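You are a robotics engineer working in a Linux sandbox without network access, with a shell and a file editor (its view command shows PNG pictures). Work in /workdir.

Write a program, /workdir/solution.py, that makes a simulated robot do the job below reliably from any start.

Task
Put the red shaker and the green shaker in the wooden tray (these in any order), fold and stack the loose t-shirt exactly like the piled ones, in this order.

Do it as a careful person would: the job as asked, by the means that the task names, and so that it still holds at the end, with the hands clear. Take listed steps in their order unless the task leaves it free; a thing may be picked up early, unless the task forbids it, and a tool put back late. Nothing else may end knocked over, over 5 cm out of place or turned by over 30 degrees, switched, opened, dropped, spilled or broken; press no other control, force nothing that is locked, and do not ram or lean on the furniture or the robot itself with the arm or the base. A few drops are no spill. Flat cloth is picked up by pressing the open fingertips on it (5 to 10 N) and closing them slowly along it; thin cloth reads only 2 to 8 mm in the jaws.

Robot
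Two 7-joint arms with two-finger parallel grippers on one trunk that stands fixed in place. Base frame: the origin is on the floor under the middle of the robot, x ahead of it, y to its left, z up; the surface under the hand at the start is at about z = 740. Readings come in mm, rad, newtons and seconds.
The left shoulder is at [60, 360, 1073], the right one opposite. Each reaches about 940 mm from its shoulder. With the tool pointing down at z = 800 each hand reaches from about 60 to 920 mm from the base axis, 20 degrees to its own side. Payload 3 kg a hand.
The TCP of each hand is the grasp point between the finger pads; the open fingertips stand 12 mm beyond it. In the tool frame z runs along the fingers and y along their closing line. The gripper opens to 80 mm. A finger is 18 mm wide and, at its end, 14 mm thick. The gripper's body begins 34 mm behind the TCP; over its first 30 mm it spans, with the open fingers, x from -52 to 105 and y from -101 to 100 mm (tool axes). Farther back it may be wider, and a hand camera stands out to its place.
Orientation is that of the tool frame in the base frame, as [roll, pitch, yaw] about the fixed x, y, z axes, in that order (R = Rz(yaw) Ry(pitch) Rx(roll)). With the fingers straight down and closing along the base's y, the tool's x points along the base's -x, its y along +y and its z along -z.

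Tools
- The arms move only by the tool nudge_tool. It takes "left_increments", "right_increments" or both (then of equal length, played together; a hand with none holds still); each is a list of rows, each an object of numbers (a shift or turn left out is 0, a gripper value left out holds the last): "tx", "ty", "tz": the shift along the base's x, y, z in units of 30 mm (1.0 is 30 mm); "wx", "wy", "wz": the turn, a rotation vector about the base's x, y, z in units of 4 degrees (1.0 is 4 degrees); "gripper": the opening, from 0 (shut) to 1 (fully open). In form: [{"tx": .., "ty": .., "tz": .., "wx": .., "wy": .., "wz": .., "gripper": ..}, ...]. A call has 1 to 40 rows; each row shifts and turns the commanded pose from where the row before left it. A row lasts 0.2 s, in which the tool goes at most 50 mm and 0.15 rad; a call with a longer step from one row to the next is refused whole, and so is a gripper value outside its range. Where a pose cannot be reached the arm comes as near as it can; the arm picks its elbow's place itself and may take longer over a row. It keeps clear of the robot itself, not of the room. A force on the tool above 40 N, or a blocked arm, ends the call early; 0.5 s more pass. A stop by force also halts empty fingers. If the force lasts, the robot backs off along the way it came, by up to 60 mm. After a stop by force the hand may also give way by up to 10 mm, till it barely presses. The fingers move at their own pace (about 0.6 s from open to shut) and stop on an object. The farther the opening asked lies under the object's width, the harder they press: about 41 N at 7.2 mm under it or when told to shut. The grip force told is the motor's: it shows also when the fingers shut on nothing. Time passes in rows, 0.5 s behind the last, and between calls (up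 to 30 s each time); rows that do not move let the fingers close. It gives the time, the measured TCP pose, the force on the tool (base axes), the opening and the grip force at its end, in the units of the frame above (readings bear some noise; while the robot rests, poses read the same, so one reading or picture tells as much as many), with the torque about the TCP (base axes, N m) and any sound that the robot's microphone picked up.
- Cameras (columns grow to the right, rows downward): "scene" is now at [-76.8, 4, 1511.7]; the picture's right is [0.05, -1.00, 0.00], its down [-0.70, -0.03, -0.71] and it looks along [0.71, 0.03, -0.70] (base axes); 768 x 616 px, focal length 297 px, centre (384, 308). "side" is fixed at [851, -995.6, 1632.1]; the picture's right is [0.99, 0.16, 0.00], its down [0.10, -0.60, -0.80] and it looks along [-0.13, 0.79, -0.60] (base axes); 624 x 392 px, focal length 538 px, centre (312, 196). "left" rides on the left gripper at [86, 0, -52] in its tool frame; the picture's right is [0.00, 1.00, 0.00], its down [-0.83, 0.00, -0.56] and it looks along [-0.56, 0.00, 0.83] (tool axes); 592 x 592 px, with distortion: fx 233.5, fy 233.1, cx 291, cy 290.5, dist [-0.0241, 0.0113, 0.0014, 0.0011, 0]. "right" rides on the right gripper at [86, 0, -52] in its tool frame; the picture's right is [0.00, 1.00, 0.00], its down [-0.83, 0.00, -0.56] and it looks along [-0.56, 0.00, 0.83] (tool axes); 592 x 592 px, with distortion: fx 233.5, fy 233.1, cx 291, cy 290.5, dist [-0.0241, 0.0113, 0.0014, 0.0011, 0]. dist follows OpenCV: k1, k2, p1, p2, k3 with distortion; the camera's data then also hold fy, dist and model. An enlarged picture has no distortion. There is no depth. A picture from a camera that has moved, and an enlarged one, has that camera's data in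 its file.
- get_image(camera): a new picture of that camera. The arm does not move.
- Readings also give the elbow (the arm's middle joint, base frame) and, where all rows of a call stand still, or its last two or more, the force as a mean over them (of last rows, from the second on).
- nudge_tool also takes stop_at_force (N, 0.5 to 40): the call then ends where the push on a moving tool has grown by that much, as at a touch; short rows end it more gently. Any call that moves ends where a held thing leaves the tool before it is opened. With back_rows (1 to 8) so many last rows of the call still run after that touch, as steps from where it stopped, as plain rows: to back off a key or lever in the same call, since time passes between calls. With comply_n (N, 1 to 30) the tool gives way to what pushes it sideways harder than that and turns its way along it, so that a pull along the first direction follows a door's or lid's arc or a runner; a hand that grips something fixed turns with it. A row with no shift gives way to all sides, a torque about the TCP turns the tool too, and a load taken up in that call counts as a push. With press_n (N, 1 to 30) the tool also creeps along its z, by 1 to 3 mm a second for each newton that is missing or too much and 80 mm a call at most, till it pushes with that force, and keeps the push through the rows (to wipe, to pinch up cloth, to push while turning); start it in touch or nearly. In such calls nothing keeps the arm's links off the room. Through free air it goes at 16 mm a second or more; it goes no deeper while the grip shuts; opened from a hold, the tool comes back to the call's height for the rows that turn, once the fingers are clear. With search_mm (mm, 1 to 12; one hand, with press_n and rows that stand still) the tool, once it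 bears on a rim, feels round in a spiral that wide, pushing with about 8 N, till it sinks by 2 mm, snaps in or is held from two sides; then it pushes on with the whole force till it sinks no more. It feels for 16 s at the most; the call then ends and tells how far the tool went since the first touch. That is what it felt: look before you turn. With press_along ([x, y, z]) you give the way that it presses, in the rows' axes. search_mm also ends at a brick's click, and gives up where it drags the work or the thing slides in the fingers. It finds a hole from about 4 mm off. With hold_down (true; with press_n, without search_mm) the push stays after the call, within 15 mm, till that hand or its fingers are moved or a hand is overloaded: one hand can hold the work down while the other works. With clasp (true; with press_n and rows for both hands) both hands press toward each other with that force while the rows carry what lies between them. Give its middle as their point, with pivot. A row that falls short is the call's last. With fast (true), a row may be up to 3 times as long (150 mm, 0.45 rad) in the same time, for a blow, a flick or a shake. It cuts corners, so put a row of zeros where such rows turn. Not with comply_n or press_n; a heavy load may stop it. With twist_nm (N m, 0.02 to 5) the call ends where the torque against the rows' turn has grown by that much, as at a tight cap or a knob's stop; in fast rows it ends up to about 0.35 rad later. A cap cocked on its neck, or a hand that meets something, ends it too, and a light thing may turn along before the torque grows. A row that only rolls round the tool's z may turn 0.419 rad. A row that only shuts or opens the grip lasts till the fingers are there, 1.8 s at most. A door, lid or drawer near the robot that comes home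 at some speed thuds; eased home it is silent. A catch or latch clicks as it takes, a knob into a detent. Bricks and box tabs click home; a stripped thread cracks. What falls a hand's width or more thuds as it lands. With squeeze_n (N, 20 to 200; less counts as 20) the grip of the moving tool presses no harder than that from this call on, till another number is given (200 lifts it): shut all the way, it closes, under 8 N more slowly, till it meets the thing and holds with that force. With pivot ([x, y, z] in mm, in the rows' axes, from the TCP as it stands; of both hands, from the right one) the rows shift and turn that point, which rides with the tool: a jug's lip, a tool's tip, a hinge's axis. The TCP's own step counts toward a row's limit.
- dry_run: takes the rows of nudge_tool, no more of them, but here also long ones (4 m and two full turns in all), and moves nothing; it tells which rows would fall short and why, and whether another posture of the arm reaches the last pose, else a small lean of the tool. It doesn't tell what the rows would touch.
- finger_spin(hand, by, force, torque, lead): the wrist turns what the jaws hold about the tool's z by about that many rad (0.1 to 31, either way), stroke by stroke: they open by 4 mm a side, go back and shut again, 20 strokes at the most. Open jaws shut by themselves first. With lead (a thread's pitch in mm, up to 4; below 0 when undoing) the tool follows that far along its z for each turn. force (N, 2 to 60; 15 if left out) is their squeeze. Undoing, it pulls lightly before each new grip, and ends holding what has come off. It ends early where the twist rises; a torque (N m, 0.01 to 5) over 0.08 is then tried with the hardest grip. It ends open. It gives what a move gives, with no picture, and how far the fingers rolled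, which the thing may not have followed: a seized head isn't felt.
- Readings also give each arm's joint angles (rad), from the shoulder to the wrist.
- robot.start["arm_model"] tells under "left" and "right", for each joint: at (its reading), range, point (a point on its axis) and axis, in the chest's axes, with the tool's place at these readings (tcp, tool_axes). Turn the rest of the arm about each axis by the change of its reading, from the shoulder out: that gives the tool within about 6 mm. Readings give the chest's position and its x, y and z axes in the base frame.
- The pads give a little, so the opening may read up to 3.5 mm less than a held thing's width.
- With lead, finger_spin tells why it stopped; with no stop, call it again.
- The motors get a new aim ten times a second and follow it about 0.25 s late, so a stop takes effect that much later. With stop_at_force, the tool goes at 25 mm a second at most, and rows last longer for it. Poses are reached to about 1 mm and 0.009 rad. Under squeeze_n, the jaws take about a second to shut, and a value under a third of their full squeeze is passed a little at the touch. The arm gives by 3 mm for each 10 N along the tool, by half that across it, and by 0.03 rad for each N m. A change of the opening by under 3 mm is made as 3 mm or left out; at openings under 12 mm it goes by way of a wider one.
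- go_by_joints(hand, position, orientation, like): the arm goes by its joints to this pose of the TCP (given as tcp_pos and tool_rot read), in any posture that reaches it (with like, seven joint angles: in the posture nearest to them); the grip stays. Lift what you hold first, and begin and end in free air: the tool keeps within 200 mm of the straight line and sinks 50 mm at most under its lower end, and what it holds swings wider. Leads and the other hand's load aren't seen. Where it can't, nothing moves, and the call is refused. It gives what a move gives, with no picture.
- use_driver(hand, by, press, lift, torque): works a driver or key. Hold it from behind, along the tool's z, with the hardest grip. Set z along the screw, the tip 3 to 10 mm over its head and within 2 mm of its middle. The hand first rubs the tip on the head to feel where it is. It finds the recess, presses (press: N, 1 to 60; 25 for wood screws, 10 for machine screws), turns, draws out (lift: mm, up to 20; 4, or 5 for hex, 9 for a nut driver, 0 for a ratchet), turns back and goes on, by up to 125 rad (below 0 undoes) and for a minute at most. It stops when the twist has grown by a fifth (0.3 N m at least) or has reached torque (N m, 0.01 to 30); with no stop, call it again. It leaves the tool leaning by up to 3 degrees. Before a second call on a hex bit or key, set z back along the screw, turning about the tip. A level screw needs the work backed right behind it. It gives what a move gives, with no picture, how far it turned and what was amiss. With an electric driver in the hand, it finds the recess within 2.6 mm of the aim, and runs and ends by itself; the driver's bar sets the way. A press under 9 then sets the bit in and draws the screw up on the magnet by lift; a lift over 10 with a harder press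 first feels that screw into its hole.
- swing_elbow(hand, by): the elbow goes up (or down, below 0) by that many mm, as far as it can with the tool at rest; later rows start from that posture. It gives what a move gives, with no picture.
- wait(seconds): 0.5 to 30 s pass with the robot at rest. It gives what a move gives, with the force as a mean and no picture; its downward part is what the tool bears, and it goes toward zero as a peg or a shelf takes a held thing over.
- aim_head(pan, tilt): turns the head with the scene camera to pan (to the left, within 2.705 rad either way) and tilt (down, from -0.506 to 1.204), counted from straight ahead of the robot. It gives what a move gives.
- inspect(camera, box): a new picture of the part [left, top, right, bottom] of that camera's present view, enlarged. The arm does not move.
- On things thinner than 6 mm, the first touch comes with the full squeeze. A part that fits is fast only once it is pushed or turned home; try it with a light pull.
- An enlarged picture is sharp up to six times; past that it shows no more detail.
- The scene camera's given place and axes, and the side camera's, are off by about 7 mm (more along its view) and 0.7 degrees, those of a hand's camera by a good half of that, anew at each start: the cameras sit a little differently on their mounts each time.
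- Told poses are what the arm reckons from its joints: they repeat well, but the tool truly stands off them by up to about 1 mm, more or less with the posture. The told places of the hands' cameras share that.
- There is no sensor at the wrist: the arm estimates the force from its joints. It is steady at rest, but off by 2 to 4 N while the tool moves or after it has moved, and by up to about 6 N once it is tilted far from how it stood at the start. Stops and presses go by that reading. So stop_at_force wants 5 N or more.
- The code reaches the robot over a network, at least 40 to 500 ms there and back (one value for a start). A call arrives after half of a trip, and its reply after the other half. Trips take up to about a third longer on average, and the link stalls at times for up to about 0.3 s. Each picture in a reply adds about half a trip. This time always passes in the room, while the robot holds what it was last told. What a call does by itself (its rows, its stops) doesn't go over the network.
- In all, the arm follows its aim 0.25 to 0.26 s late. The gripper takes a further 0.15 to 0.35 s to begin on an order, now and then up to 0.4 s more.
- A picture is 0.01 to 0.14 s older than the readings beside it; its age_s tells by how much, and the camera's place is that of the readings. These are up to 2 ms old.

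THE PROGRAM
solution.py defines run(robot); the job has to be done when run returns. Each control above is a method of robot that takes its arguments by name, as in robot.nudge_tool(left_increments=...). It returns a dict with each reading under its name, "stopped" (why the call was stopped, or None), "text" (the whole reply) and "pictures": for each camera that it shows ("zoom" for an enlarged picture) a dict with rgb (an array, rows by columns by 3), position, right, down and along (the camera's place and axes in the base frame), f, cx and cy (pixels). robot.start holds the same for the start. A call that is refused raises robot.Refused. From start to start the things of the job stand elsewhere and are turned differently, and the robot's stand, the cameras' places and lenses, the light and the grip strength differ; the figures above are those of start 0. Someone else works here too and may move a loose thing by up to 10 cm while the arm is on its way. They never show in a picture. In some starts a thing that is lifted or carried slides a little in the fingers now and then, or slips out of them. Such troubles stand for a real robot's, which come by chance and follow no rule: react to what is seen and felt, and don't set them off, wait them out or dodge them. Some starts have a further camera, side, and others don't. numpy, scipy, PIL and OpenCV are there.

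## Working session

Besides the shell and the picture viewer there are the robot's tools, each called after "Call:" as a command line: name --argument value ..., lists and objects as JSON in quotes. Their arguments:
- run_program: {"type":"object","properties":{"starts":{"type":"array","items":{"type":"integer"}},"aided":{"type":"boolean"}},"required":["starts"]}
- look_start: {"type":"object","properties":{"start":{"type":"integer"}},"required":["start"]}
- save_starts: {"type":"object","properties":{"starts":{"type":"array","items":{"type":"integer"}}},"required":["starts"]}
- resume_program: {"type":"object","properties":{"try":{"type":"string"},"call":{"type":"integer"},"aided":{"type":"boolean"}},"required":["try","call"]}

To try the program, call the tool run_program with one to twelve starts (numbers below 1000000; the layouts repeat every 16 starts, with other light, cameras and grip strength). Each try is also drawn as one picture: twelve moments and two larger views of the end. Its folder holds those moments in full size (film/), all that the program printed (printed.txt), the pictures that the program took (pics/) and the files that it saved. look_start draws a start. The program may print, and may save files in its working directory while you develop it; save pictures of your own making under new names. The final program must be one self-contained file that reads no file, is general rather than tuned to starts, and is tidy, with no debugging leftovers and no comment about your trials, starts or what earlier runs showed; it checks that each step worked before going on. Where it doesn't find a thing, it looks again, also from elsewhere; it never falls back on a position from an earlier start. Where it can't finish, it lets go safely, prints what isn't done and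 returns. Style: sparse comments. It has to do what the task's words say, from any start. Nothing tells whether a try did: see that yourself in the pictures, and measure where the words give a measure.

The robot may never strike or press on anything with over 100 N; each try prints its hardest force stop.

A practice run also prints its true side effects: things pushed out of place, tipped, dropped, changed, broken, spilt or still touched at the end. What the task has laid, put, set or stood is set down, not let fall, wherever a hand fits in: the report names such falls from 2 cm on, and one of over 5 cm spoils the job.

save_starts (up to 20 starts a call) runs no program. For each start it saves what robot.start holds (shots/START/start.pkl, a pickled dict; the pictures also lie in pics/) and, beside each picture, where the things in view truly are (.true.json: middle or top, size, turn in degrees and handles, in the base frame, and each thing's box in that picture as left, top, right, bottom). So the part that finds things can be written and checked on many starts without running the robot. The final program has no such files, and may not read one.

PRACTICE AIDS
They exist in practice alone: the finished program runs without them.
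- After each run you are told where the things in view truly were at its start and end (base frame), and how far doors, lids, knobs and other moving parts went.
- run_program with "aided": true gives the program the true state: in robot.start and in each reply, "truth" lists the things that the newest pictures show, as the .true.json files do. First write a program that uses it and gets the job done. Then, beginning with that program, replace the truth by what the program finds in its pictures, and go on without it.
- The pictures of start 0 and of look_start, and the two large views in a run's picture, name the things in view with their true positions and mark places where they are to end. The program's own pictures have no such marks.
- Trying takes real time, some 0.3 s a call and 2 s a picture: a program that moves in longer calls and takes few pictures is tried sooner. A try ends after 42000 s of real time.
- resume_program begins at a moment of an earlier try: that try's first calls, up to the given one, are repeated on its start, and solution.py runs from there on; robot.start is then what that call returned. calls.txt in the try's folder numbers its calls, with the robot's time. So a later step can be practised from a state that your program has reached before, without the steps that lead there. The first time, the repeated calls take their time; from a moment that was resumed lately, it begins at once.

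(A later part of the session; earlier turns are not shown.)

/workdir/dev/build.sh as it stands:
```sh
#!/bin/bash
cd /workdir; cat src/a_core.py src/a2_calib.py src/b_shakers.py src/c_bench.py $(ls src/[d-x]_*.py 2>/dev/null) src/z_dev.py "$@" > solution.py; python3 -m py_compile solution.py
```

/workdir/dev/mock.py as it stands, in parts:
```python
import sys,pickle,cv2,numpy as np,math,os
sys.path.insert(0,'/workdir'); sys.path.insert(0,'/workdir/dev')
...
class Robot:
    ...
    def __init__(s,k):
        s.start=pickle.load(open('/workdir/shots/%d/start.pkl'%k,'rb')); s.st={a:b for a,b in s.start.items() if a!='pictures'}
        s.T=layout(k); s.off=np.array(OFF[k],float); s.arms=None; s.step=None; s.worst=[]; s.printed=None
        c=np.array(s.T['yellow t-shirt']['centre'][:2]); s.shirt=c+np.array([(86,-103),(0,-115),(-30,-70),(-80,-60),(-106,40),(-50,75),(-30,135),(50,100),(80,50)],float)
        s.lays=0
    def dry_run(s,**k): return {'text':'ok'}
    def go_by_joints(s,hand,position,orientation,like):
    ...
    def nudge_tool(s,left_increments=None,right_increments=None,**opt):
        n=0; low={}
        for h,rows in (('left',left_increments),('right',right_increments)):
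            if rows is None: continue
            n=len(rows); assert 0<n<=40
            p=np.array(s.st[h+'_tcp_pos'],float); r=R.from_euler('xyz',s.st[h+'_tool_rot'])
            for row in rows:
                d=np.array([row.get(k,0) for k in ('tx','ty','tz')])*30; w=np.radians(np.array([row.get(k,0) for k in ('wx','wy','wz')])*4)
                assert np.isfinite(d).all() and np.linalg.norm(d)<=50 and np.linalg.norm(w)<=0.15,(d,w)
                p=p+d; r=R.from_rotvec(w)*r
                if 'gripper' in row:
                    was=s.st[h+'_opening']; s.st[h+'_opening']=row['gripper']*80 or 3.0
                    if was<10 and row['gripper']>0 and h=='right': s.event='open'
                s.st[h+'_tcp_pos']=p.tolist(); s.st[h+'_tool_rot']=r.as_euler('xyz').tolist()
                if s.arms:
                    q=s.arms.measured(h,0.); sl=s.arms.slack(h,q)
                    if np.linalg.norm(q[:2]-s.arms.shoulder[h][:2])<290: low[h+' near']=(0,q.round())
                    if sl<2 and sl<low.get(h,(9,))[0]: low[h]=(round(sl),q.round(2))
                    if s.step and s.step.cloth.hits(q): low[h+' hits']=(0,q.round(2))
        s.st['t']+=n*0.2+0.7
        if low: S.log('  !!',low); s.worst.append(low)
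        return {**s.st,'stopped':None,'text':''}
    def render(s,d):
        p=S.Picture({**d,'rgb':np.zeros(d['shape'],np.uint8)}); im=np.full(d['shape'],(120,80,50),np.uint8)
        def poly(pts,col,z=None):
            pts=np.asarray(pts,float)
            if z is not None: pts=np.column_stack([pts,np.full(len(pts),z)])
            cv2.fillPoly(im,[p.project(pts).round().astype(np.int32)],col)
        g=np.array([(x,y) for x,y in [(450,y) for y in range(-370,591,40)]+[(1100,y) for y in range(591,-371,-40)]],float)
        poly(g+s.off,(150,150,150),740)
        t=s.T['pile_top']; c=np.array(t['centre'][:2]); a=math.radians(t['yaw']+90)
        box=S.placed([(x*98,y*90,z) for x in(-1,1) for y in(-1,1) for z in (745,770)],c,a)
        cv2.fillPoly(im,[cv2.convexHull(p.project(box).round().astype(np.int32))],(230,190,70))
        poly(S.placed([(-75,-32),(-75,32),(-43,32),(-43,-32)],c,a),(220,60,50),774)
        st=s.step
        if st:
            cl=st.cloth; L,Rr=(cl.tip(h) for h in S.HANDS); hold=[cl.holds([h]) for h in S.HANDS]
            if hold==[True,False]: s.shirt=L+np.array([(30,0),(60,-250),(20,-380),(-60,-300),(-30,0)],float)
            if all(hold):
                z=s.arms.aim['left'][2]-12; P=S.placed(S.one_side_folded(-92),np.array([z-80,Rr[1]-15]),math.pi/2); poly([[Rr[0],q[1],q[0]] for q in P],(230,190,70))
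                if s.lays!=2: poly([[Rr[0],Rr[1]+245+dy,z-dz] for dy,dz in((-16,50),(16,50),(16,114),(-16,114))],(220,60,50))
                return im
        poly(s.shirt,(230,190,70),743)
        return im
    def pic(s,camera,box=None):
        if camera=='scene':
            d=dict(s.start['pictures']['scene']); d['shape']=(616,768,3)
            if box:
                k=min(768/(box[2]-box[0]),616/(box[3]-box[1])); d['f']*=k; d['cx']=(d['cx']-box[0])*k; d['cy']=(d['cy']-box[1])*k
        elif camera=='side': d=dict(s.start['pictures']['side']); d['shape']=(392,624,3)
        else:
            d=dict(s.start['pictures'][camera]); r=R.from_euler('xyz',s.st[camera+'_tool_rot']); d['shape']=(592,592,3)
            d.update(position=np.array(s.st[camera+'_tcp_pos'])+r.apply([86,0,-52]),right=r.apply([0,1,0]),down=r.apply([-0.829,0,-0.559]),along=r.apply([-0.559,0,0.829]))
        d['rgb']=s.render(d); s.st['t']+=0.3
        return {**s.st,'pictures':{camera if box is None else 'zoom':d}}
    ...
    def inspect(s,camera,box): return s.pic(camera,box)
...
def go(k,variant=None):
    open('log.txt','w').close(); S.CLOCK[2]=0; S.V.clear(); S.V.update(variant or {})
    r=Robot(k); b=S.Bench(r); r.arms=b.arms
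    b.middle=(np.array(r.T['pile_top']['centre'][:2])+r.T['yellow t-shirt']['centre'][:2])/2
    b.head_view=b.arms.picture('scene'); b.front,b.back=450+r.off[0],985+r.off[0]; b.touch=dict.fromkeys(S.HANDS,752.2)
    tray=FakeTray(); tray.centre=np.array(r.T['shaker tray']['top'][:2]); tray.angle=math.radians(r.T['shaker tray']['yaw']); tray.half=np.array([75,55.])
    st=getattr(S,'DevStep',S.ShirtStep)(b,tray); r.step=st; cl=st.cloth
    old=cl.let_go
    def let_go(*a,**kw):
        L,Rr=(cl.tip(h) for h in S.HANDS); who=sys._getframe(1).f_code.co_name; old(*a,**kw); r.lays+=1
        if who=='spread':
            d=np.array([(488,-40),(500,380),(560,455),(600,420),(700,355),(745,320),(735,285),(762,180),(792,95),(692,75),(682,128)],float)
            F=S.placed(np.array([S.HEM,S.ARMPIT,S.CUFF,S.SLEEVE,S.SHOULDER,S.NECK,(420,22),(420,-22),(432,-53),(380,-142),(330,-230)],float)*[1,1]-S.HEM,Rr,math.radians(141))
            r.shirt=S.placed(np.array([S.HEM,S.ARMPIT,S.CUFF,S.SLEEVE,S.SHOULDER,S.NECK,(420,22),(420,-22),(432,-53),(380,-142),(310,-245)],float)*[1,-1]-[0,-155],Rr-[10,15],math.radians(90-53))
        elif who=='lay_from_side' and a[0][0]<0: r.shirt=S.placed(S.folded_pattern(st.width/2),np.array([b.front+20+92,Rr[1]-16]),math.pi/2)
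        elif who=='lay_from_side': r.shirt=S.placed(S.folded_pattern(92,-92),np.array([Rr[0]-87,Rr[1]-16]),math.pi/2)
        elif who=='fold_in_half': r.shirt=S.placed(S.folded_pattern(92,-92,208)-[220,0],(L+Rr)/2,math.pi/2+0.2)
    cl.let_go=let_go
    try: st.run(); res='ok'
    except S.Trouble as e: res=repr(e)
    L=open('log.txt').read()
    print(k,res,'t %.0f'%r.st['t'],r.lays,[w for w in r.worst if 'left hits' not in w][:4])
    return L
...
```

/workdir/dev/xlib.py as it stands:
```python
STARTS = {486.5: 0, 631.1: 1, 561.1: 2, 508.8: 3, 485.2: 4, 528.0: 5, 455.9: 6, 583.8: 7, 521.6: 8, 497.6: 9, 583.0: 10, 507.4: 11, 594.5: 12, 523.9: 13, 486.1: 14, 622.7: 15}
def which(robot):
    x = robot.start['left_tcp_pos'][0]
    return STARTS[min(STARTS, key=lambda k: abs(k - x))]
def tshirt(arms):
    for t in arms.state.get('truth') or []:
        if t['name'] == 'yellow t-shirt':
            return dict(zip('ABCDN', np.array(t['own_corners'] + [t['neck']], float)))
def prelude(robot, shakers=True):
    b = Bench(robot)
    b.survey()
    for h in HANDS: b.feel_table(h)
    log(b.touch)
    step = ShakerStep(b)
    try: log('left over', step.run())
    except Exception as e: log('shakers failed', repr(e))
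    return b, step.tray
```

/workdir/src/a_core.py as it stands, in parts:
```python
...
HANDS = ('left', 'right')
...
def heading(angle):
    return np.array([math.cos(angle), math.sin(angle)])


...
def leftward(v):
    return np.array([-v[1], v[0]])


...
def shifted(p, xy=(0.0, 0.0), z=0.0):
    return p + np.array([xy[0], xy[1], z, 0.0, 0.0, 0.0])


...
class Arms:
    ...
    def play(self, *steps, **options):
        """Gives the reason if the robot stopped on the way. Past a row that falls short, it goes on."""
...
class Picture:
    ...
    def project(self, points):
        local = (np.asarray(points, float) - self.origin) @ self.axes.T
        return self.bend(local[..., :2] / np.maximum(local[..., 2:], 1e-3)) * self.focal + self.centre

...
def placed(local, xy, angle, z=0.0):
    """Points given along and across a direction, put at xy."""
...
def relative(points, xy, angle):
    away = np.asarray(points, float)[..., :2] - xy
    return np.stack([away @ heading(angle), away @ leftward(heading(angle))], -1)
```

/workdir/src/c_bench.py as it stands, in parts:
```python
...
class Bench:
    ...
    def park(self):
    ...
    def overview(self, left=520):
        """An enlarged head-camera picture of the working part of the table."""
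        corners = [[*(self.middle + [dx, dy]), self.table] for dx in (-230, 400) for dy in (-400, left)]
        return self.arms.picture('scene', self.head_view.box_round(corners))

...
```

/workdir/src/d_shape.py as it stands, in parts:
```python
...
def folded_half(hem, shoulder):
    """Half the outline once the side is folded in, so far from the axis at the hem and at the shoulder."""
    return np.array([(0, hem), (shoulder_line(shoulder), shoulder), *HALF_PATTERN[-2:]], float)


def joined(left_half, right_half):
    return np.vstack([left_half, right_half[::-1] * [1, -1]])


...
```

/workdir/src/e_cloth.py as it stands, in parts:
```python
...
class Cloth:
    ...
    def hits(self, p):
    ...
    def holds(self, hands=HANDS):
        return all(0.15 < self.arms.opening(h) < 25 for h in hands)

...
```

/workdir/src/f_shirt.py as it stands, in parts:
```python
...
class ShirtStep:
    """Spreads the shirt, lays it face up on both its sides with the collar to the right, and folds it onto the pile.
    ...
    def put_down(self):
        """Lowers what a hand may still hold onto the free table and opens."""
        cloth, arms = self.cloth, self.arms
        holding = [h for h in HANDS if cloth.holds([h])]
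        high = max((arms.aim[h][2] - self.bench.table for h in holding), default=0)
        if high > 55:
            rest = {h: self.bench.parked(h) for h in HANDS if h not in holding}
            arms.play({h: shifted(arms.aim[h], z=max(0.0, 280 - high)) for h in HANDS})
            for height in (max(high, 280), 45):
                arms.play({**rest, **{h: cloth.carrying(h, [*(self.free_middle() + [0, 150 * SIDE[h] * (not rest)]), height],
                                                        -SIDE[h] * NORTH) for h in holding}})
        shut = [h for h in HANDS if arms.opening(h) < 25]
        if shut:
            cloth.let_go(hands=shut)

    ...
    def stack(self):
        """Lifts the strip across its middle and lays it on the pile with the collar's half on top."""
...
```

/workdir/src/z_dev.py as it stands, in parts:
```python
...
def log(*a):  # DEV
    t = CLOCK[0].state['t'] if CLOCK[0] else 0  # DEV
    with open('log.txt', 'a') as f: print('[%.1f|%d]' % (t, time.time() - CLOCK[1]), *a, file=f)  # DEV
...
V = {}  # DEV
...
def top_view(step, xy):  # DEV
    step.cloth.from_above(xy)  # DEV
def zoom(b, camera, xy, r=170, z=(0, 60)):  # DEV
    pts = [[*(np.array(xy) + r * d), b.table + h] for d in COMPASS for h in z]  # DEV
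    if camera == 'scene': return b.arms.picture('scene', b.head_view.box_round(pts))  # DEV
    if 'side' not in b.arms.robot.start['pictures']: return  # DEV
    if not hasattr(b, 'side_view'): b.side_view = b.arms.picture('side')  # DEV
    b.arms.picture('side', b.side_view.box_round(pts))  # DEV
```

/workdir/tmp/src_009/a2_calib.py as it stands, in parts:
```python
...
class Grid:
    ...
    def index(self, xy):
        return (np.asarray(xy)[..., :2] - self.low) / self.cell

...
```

View /workdir/tmp/m.png

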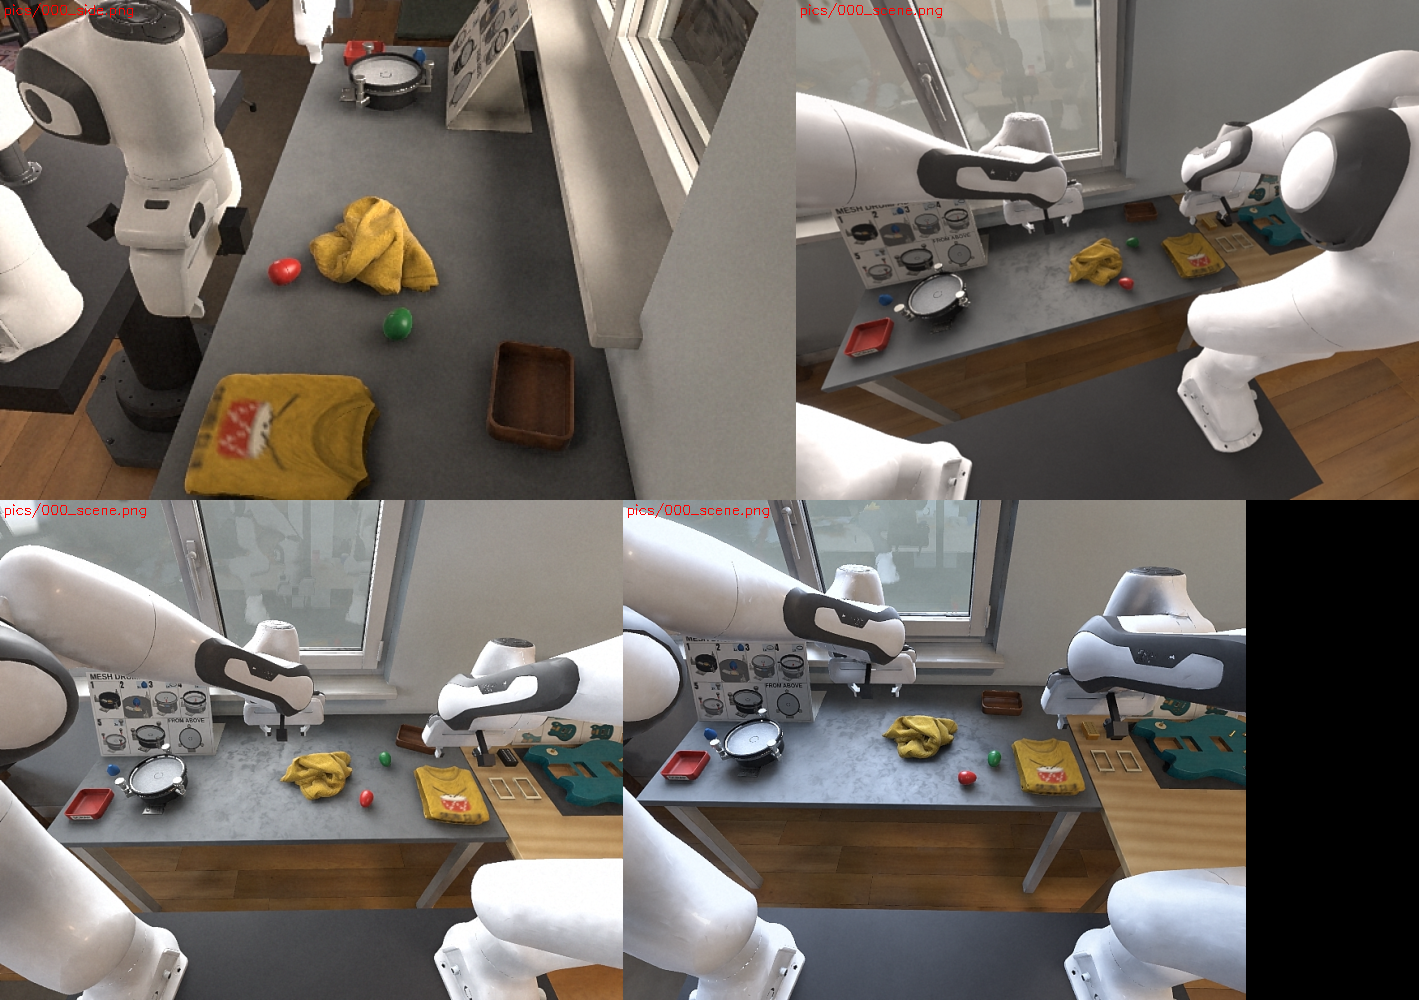

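```bash
cd /workdir && python3 - <<'EOF'
p='/workdir/src/f_shirt.py'; s=open(p).read()
s=s.replace("""            arms.play({h: shifted(arms.aim[h], z=max(0.0, 280 - high)) for h in HANDS})
""","""            arms.play({h: shifted(p, z=max(0.0, self.bench.table + 280 - p[2])) for h, p in arms.aim.items()})
""")
open(p,'w').write(s)

p='/workdir/dev/mock.py'; s=open(p).read()
i=s.index("        t=s.T['pile_top']; c="); j=s.index("    def pic(s,camera")
s=s[:i]+'''        c,a=s.pile
        top=770+25*s.stacked
        box=S.placed([(x*98,y*90,z) for x in(-1,1) for y in(-1,1) for z in (745,top)],c,a)
        cv2.fillPoly(im,[cv2.convexHull(p.project(box).round().astype(np.int32))],(230,190,70))
        poly(S.placed([(-75,-32),(-75,32),(-43,32),(-43,-32)],c,a),(220,60,50),top+4)
        st=s.step
        if s.stacked: return im
        if st:
            cl=st.cloth; L,Rr=(cl.tip(h) for h in S.HANDS); hold=[cl.holds([h]) for h in S.HANDS]
            if all(hold):
                z=s.arms.aim['left'][2]-12; P=S.placed(S.joined(S.folded_half(90,80),S.HALF_PATTERN),np.array([z-75,L[1]+15]),-math.pi/2); poly([[Rr[0],q[1],q[0]] for q in P],(230,190,70))
                if s.lays!=3: poly([[Rr[0],L[1]-245+dy,z-dz] for dy,dz in((-16,50),(16,50),(16,114),(-16,114))],(220,60,50))
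                return im
        poly(s.shirt,(230,190,70),743)
        if s.printed is not None: poly(s.printed,(220,60,50),748)
        return im
'''+s[j:]
s=s.replace("        s.lays=0\n","        s.lays=0; s.stacked=0; t=s.T['pile_top']; s.pile=[np.array(t['centre'][:2]),math.radians(t['yaw']+90)]\n")
s=s.replace("row['gripper']*80 or 3.0","row['gripper']*80 or 5.0")
s=s.replace("                    if s.step and s.step.cloth.hits(q): low[h+' hits']=(0,q.round(2))\n","""                    pushing=any(f.function=='push_pile' for f in inspect.stack(0))
                    if pushing and q[2]<775:
                        tip=s.step.cloth.tip(h); rel=S.relative(tip,*s.pile); over=90+14-abs(rel[1])
                        if over>0: s.pile[0]=s.pile[0]-np.sign(rel[1])*over*S.leftward(S.heading(s.pile[1]))
                    elif s.step and s.step.cloth.hits(q): low[h+' hits']=(0,q.round(2))
""")
s=s.replace("import sys,pickle,cv2,numpy as np,math,os","import sys,pickle,cv2,numpy as np,math,os,inspect")
i=s.index("        if who=='spread':"); j=s.index("    cl.let_go=let_go")
s=s[:i]+'''        if who=='spread' and kw.get('hands'): r.shirt=L+np.array([(25,-10),(80,250),(20,480),(-70,300),(-25,-10)],float)
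        elif who=='spread':
            r.shirt=S.placed(np.array([S.HEM,S.ARMPIT,S.CUFF,S.SLEEVE,S.SHOULDER,S.NECK,(420,22),(420,-22),(432,-53),(380,-142),(305,-254),(228,-191),(240,-157),(150,-100)],float)-S.HEM,L+[10,15],math.radians(-139))
        elif who=='lay_from_side': r.shirt=S.placed(S.joined(S.HALF_PATTERN,S.folded_half(90,80)),np.array([L[0]+75,L[1]+15]),-math.pi/2)
        elif who=='fold_sides':
            o=np.array([L[0]-76,L[1]+15]); r.shirt=S.placed(S.joined(S.folded_half(93,80),S.folded_half(93,80)),o,-math.pi/2)
            r.printed=S.placed([(245,-32),(245,32),(280,32),(280,-32)],o,-math.pi/2)
        elif who=='stack': r.stacked=1
'''+s[j:]
s=s.replace("print(k,res,'t %.0f'%r.st['t'],r.lays,[w for w in r.worst if 'left hits' not in w][:4])","print(k,res,'t %.0f'%r.st['t'],r.lays,'pushed %.0f'%st.pushed,[l.split('] ',1)[1][:40] for l in L.split('\\n') if 'stacking' in l or 'pushed' in l],r.worst[:4])")
open(p,'w').write(s)
EOF
cat > dev/e9.py <<'EOF'
import traceback
VARIANTS = {}
def finale(step):
    b = step.bench
    b.park(); b.overview(); c = step.cloth.pile.centre
    top_view(step, c); zoom(b, 'scene', c); zoom(b, 'side', c)
    log([{k: v for k, v in t.items() if k in ('name', 'centre', 'corners', 'top_z', 'size', 'yaw')} for t in b.arms.state.get('truth') or [] if 'shirt' in t['name']])
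def run(robot):
    step = None
    try:
        b, tray = prelude(robot)
        V.update(rounds=7, accept=True); V.update(VARIANTS.get(which(robot), {}))
        log('variant', V)
        step = ShirtStep(b, tray)
        step.run()
        log('done')
    except Exception as e:
        log(traceback.format_exc()); print(repr(e))
        if step: finale(step)
EOF
dev/build.sh dev/xlib.py dev/e9.py && python3 dev/mock.py 0
```

```text
Traceback (most recent call last):
  File "/workdir/dev/mock.py", line 111, in <module>
    for k in ks: L=go(k)
                   ~~^^^
  File "/workdir/dev/mock.py", line 104, in go
    try: st.run(); res='ok'
         ~~~~~~^^
  File "/workdir/solution.py", line 1277, in run
    self.spread(shape, fit)
    ~~~~~~~~~~~^^^^^^^^^^^^
  File "/workdir/solution.py", line 1349, in spread
    while cloth.tray.room(end) > -75:
          ^^^^^^^^^^^^^^^
AttributeError: 'FakeTray' object has no attribute 'room'
```

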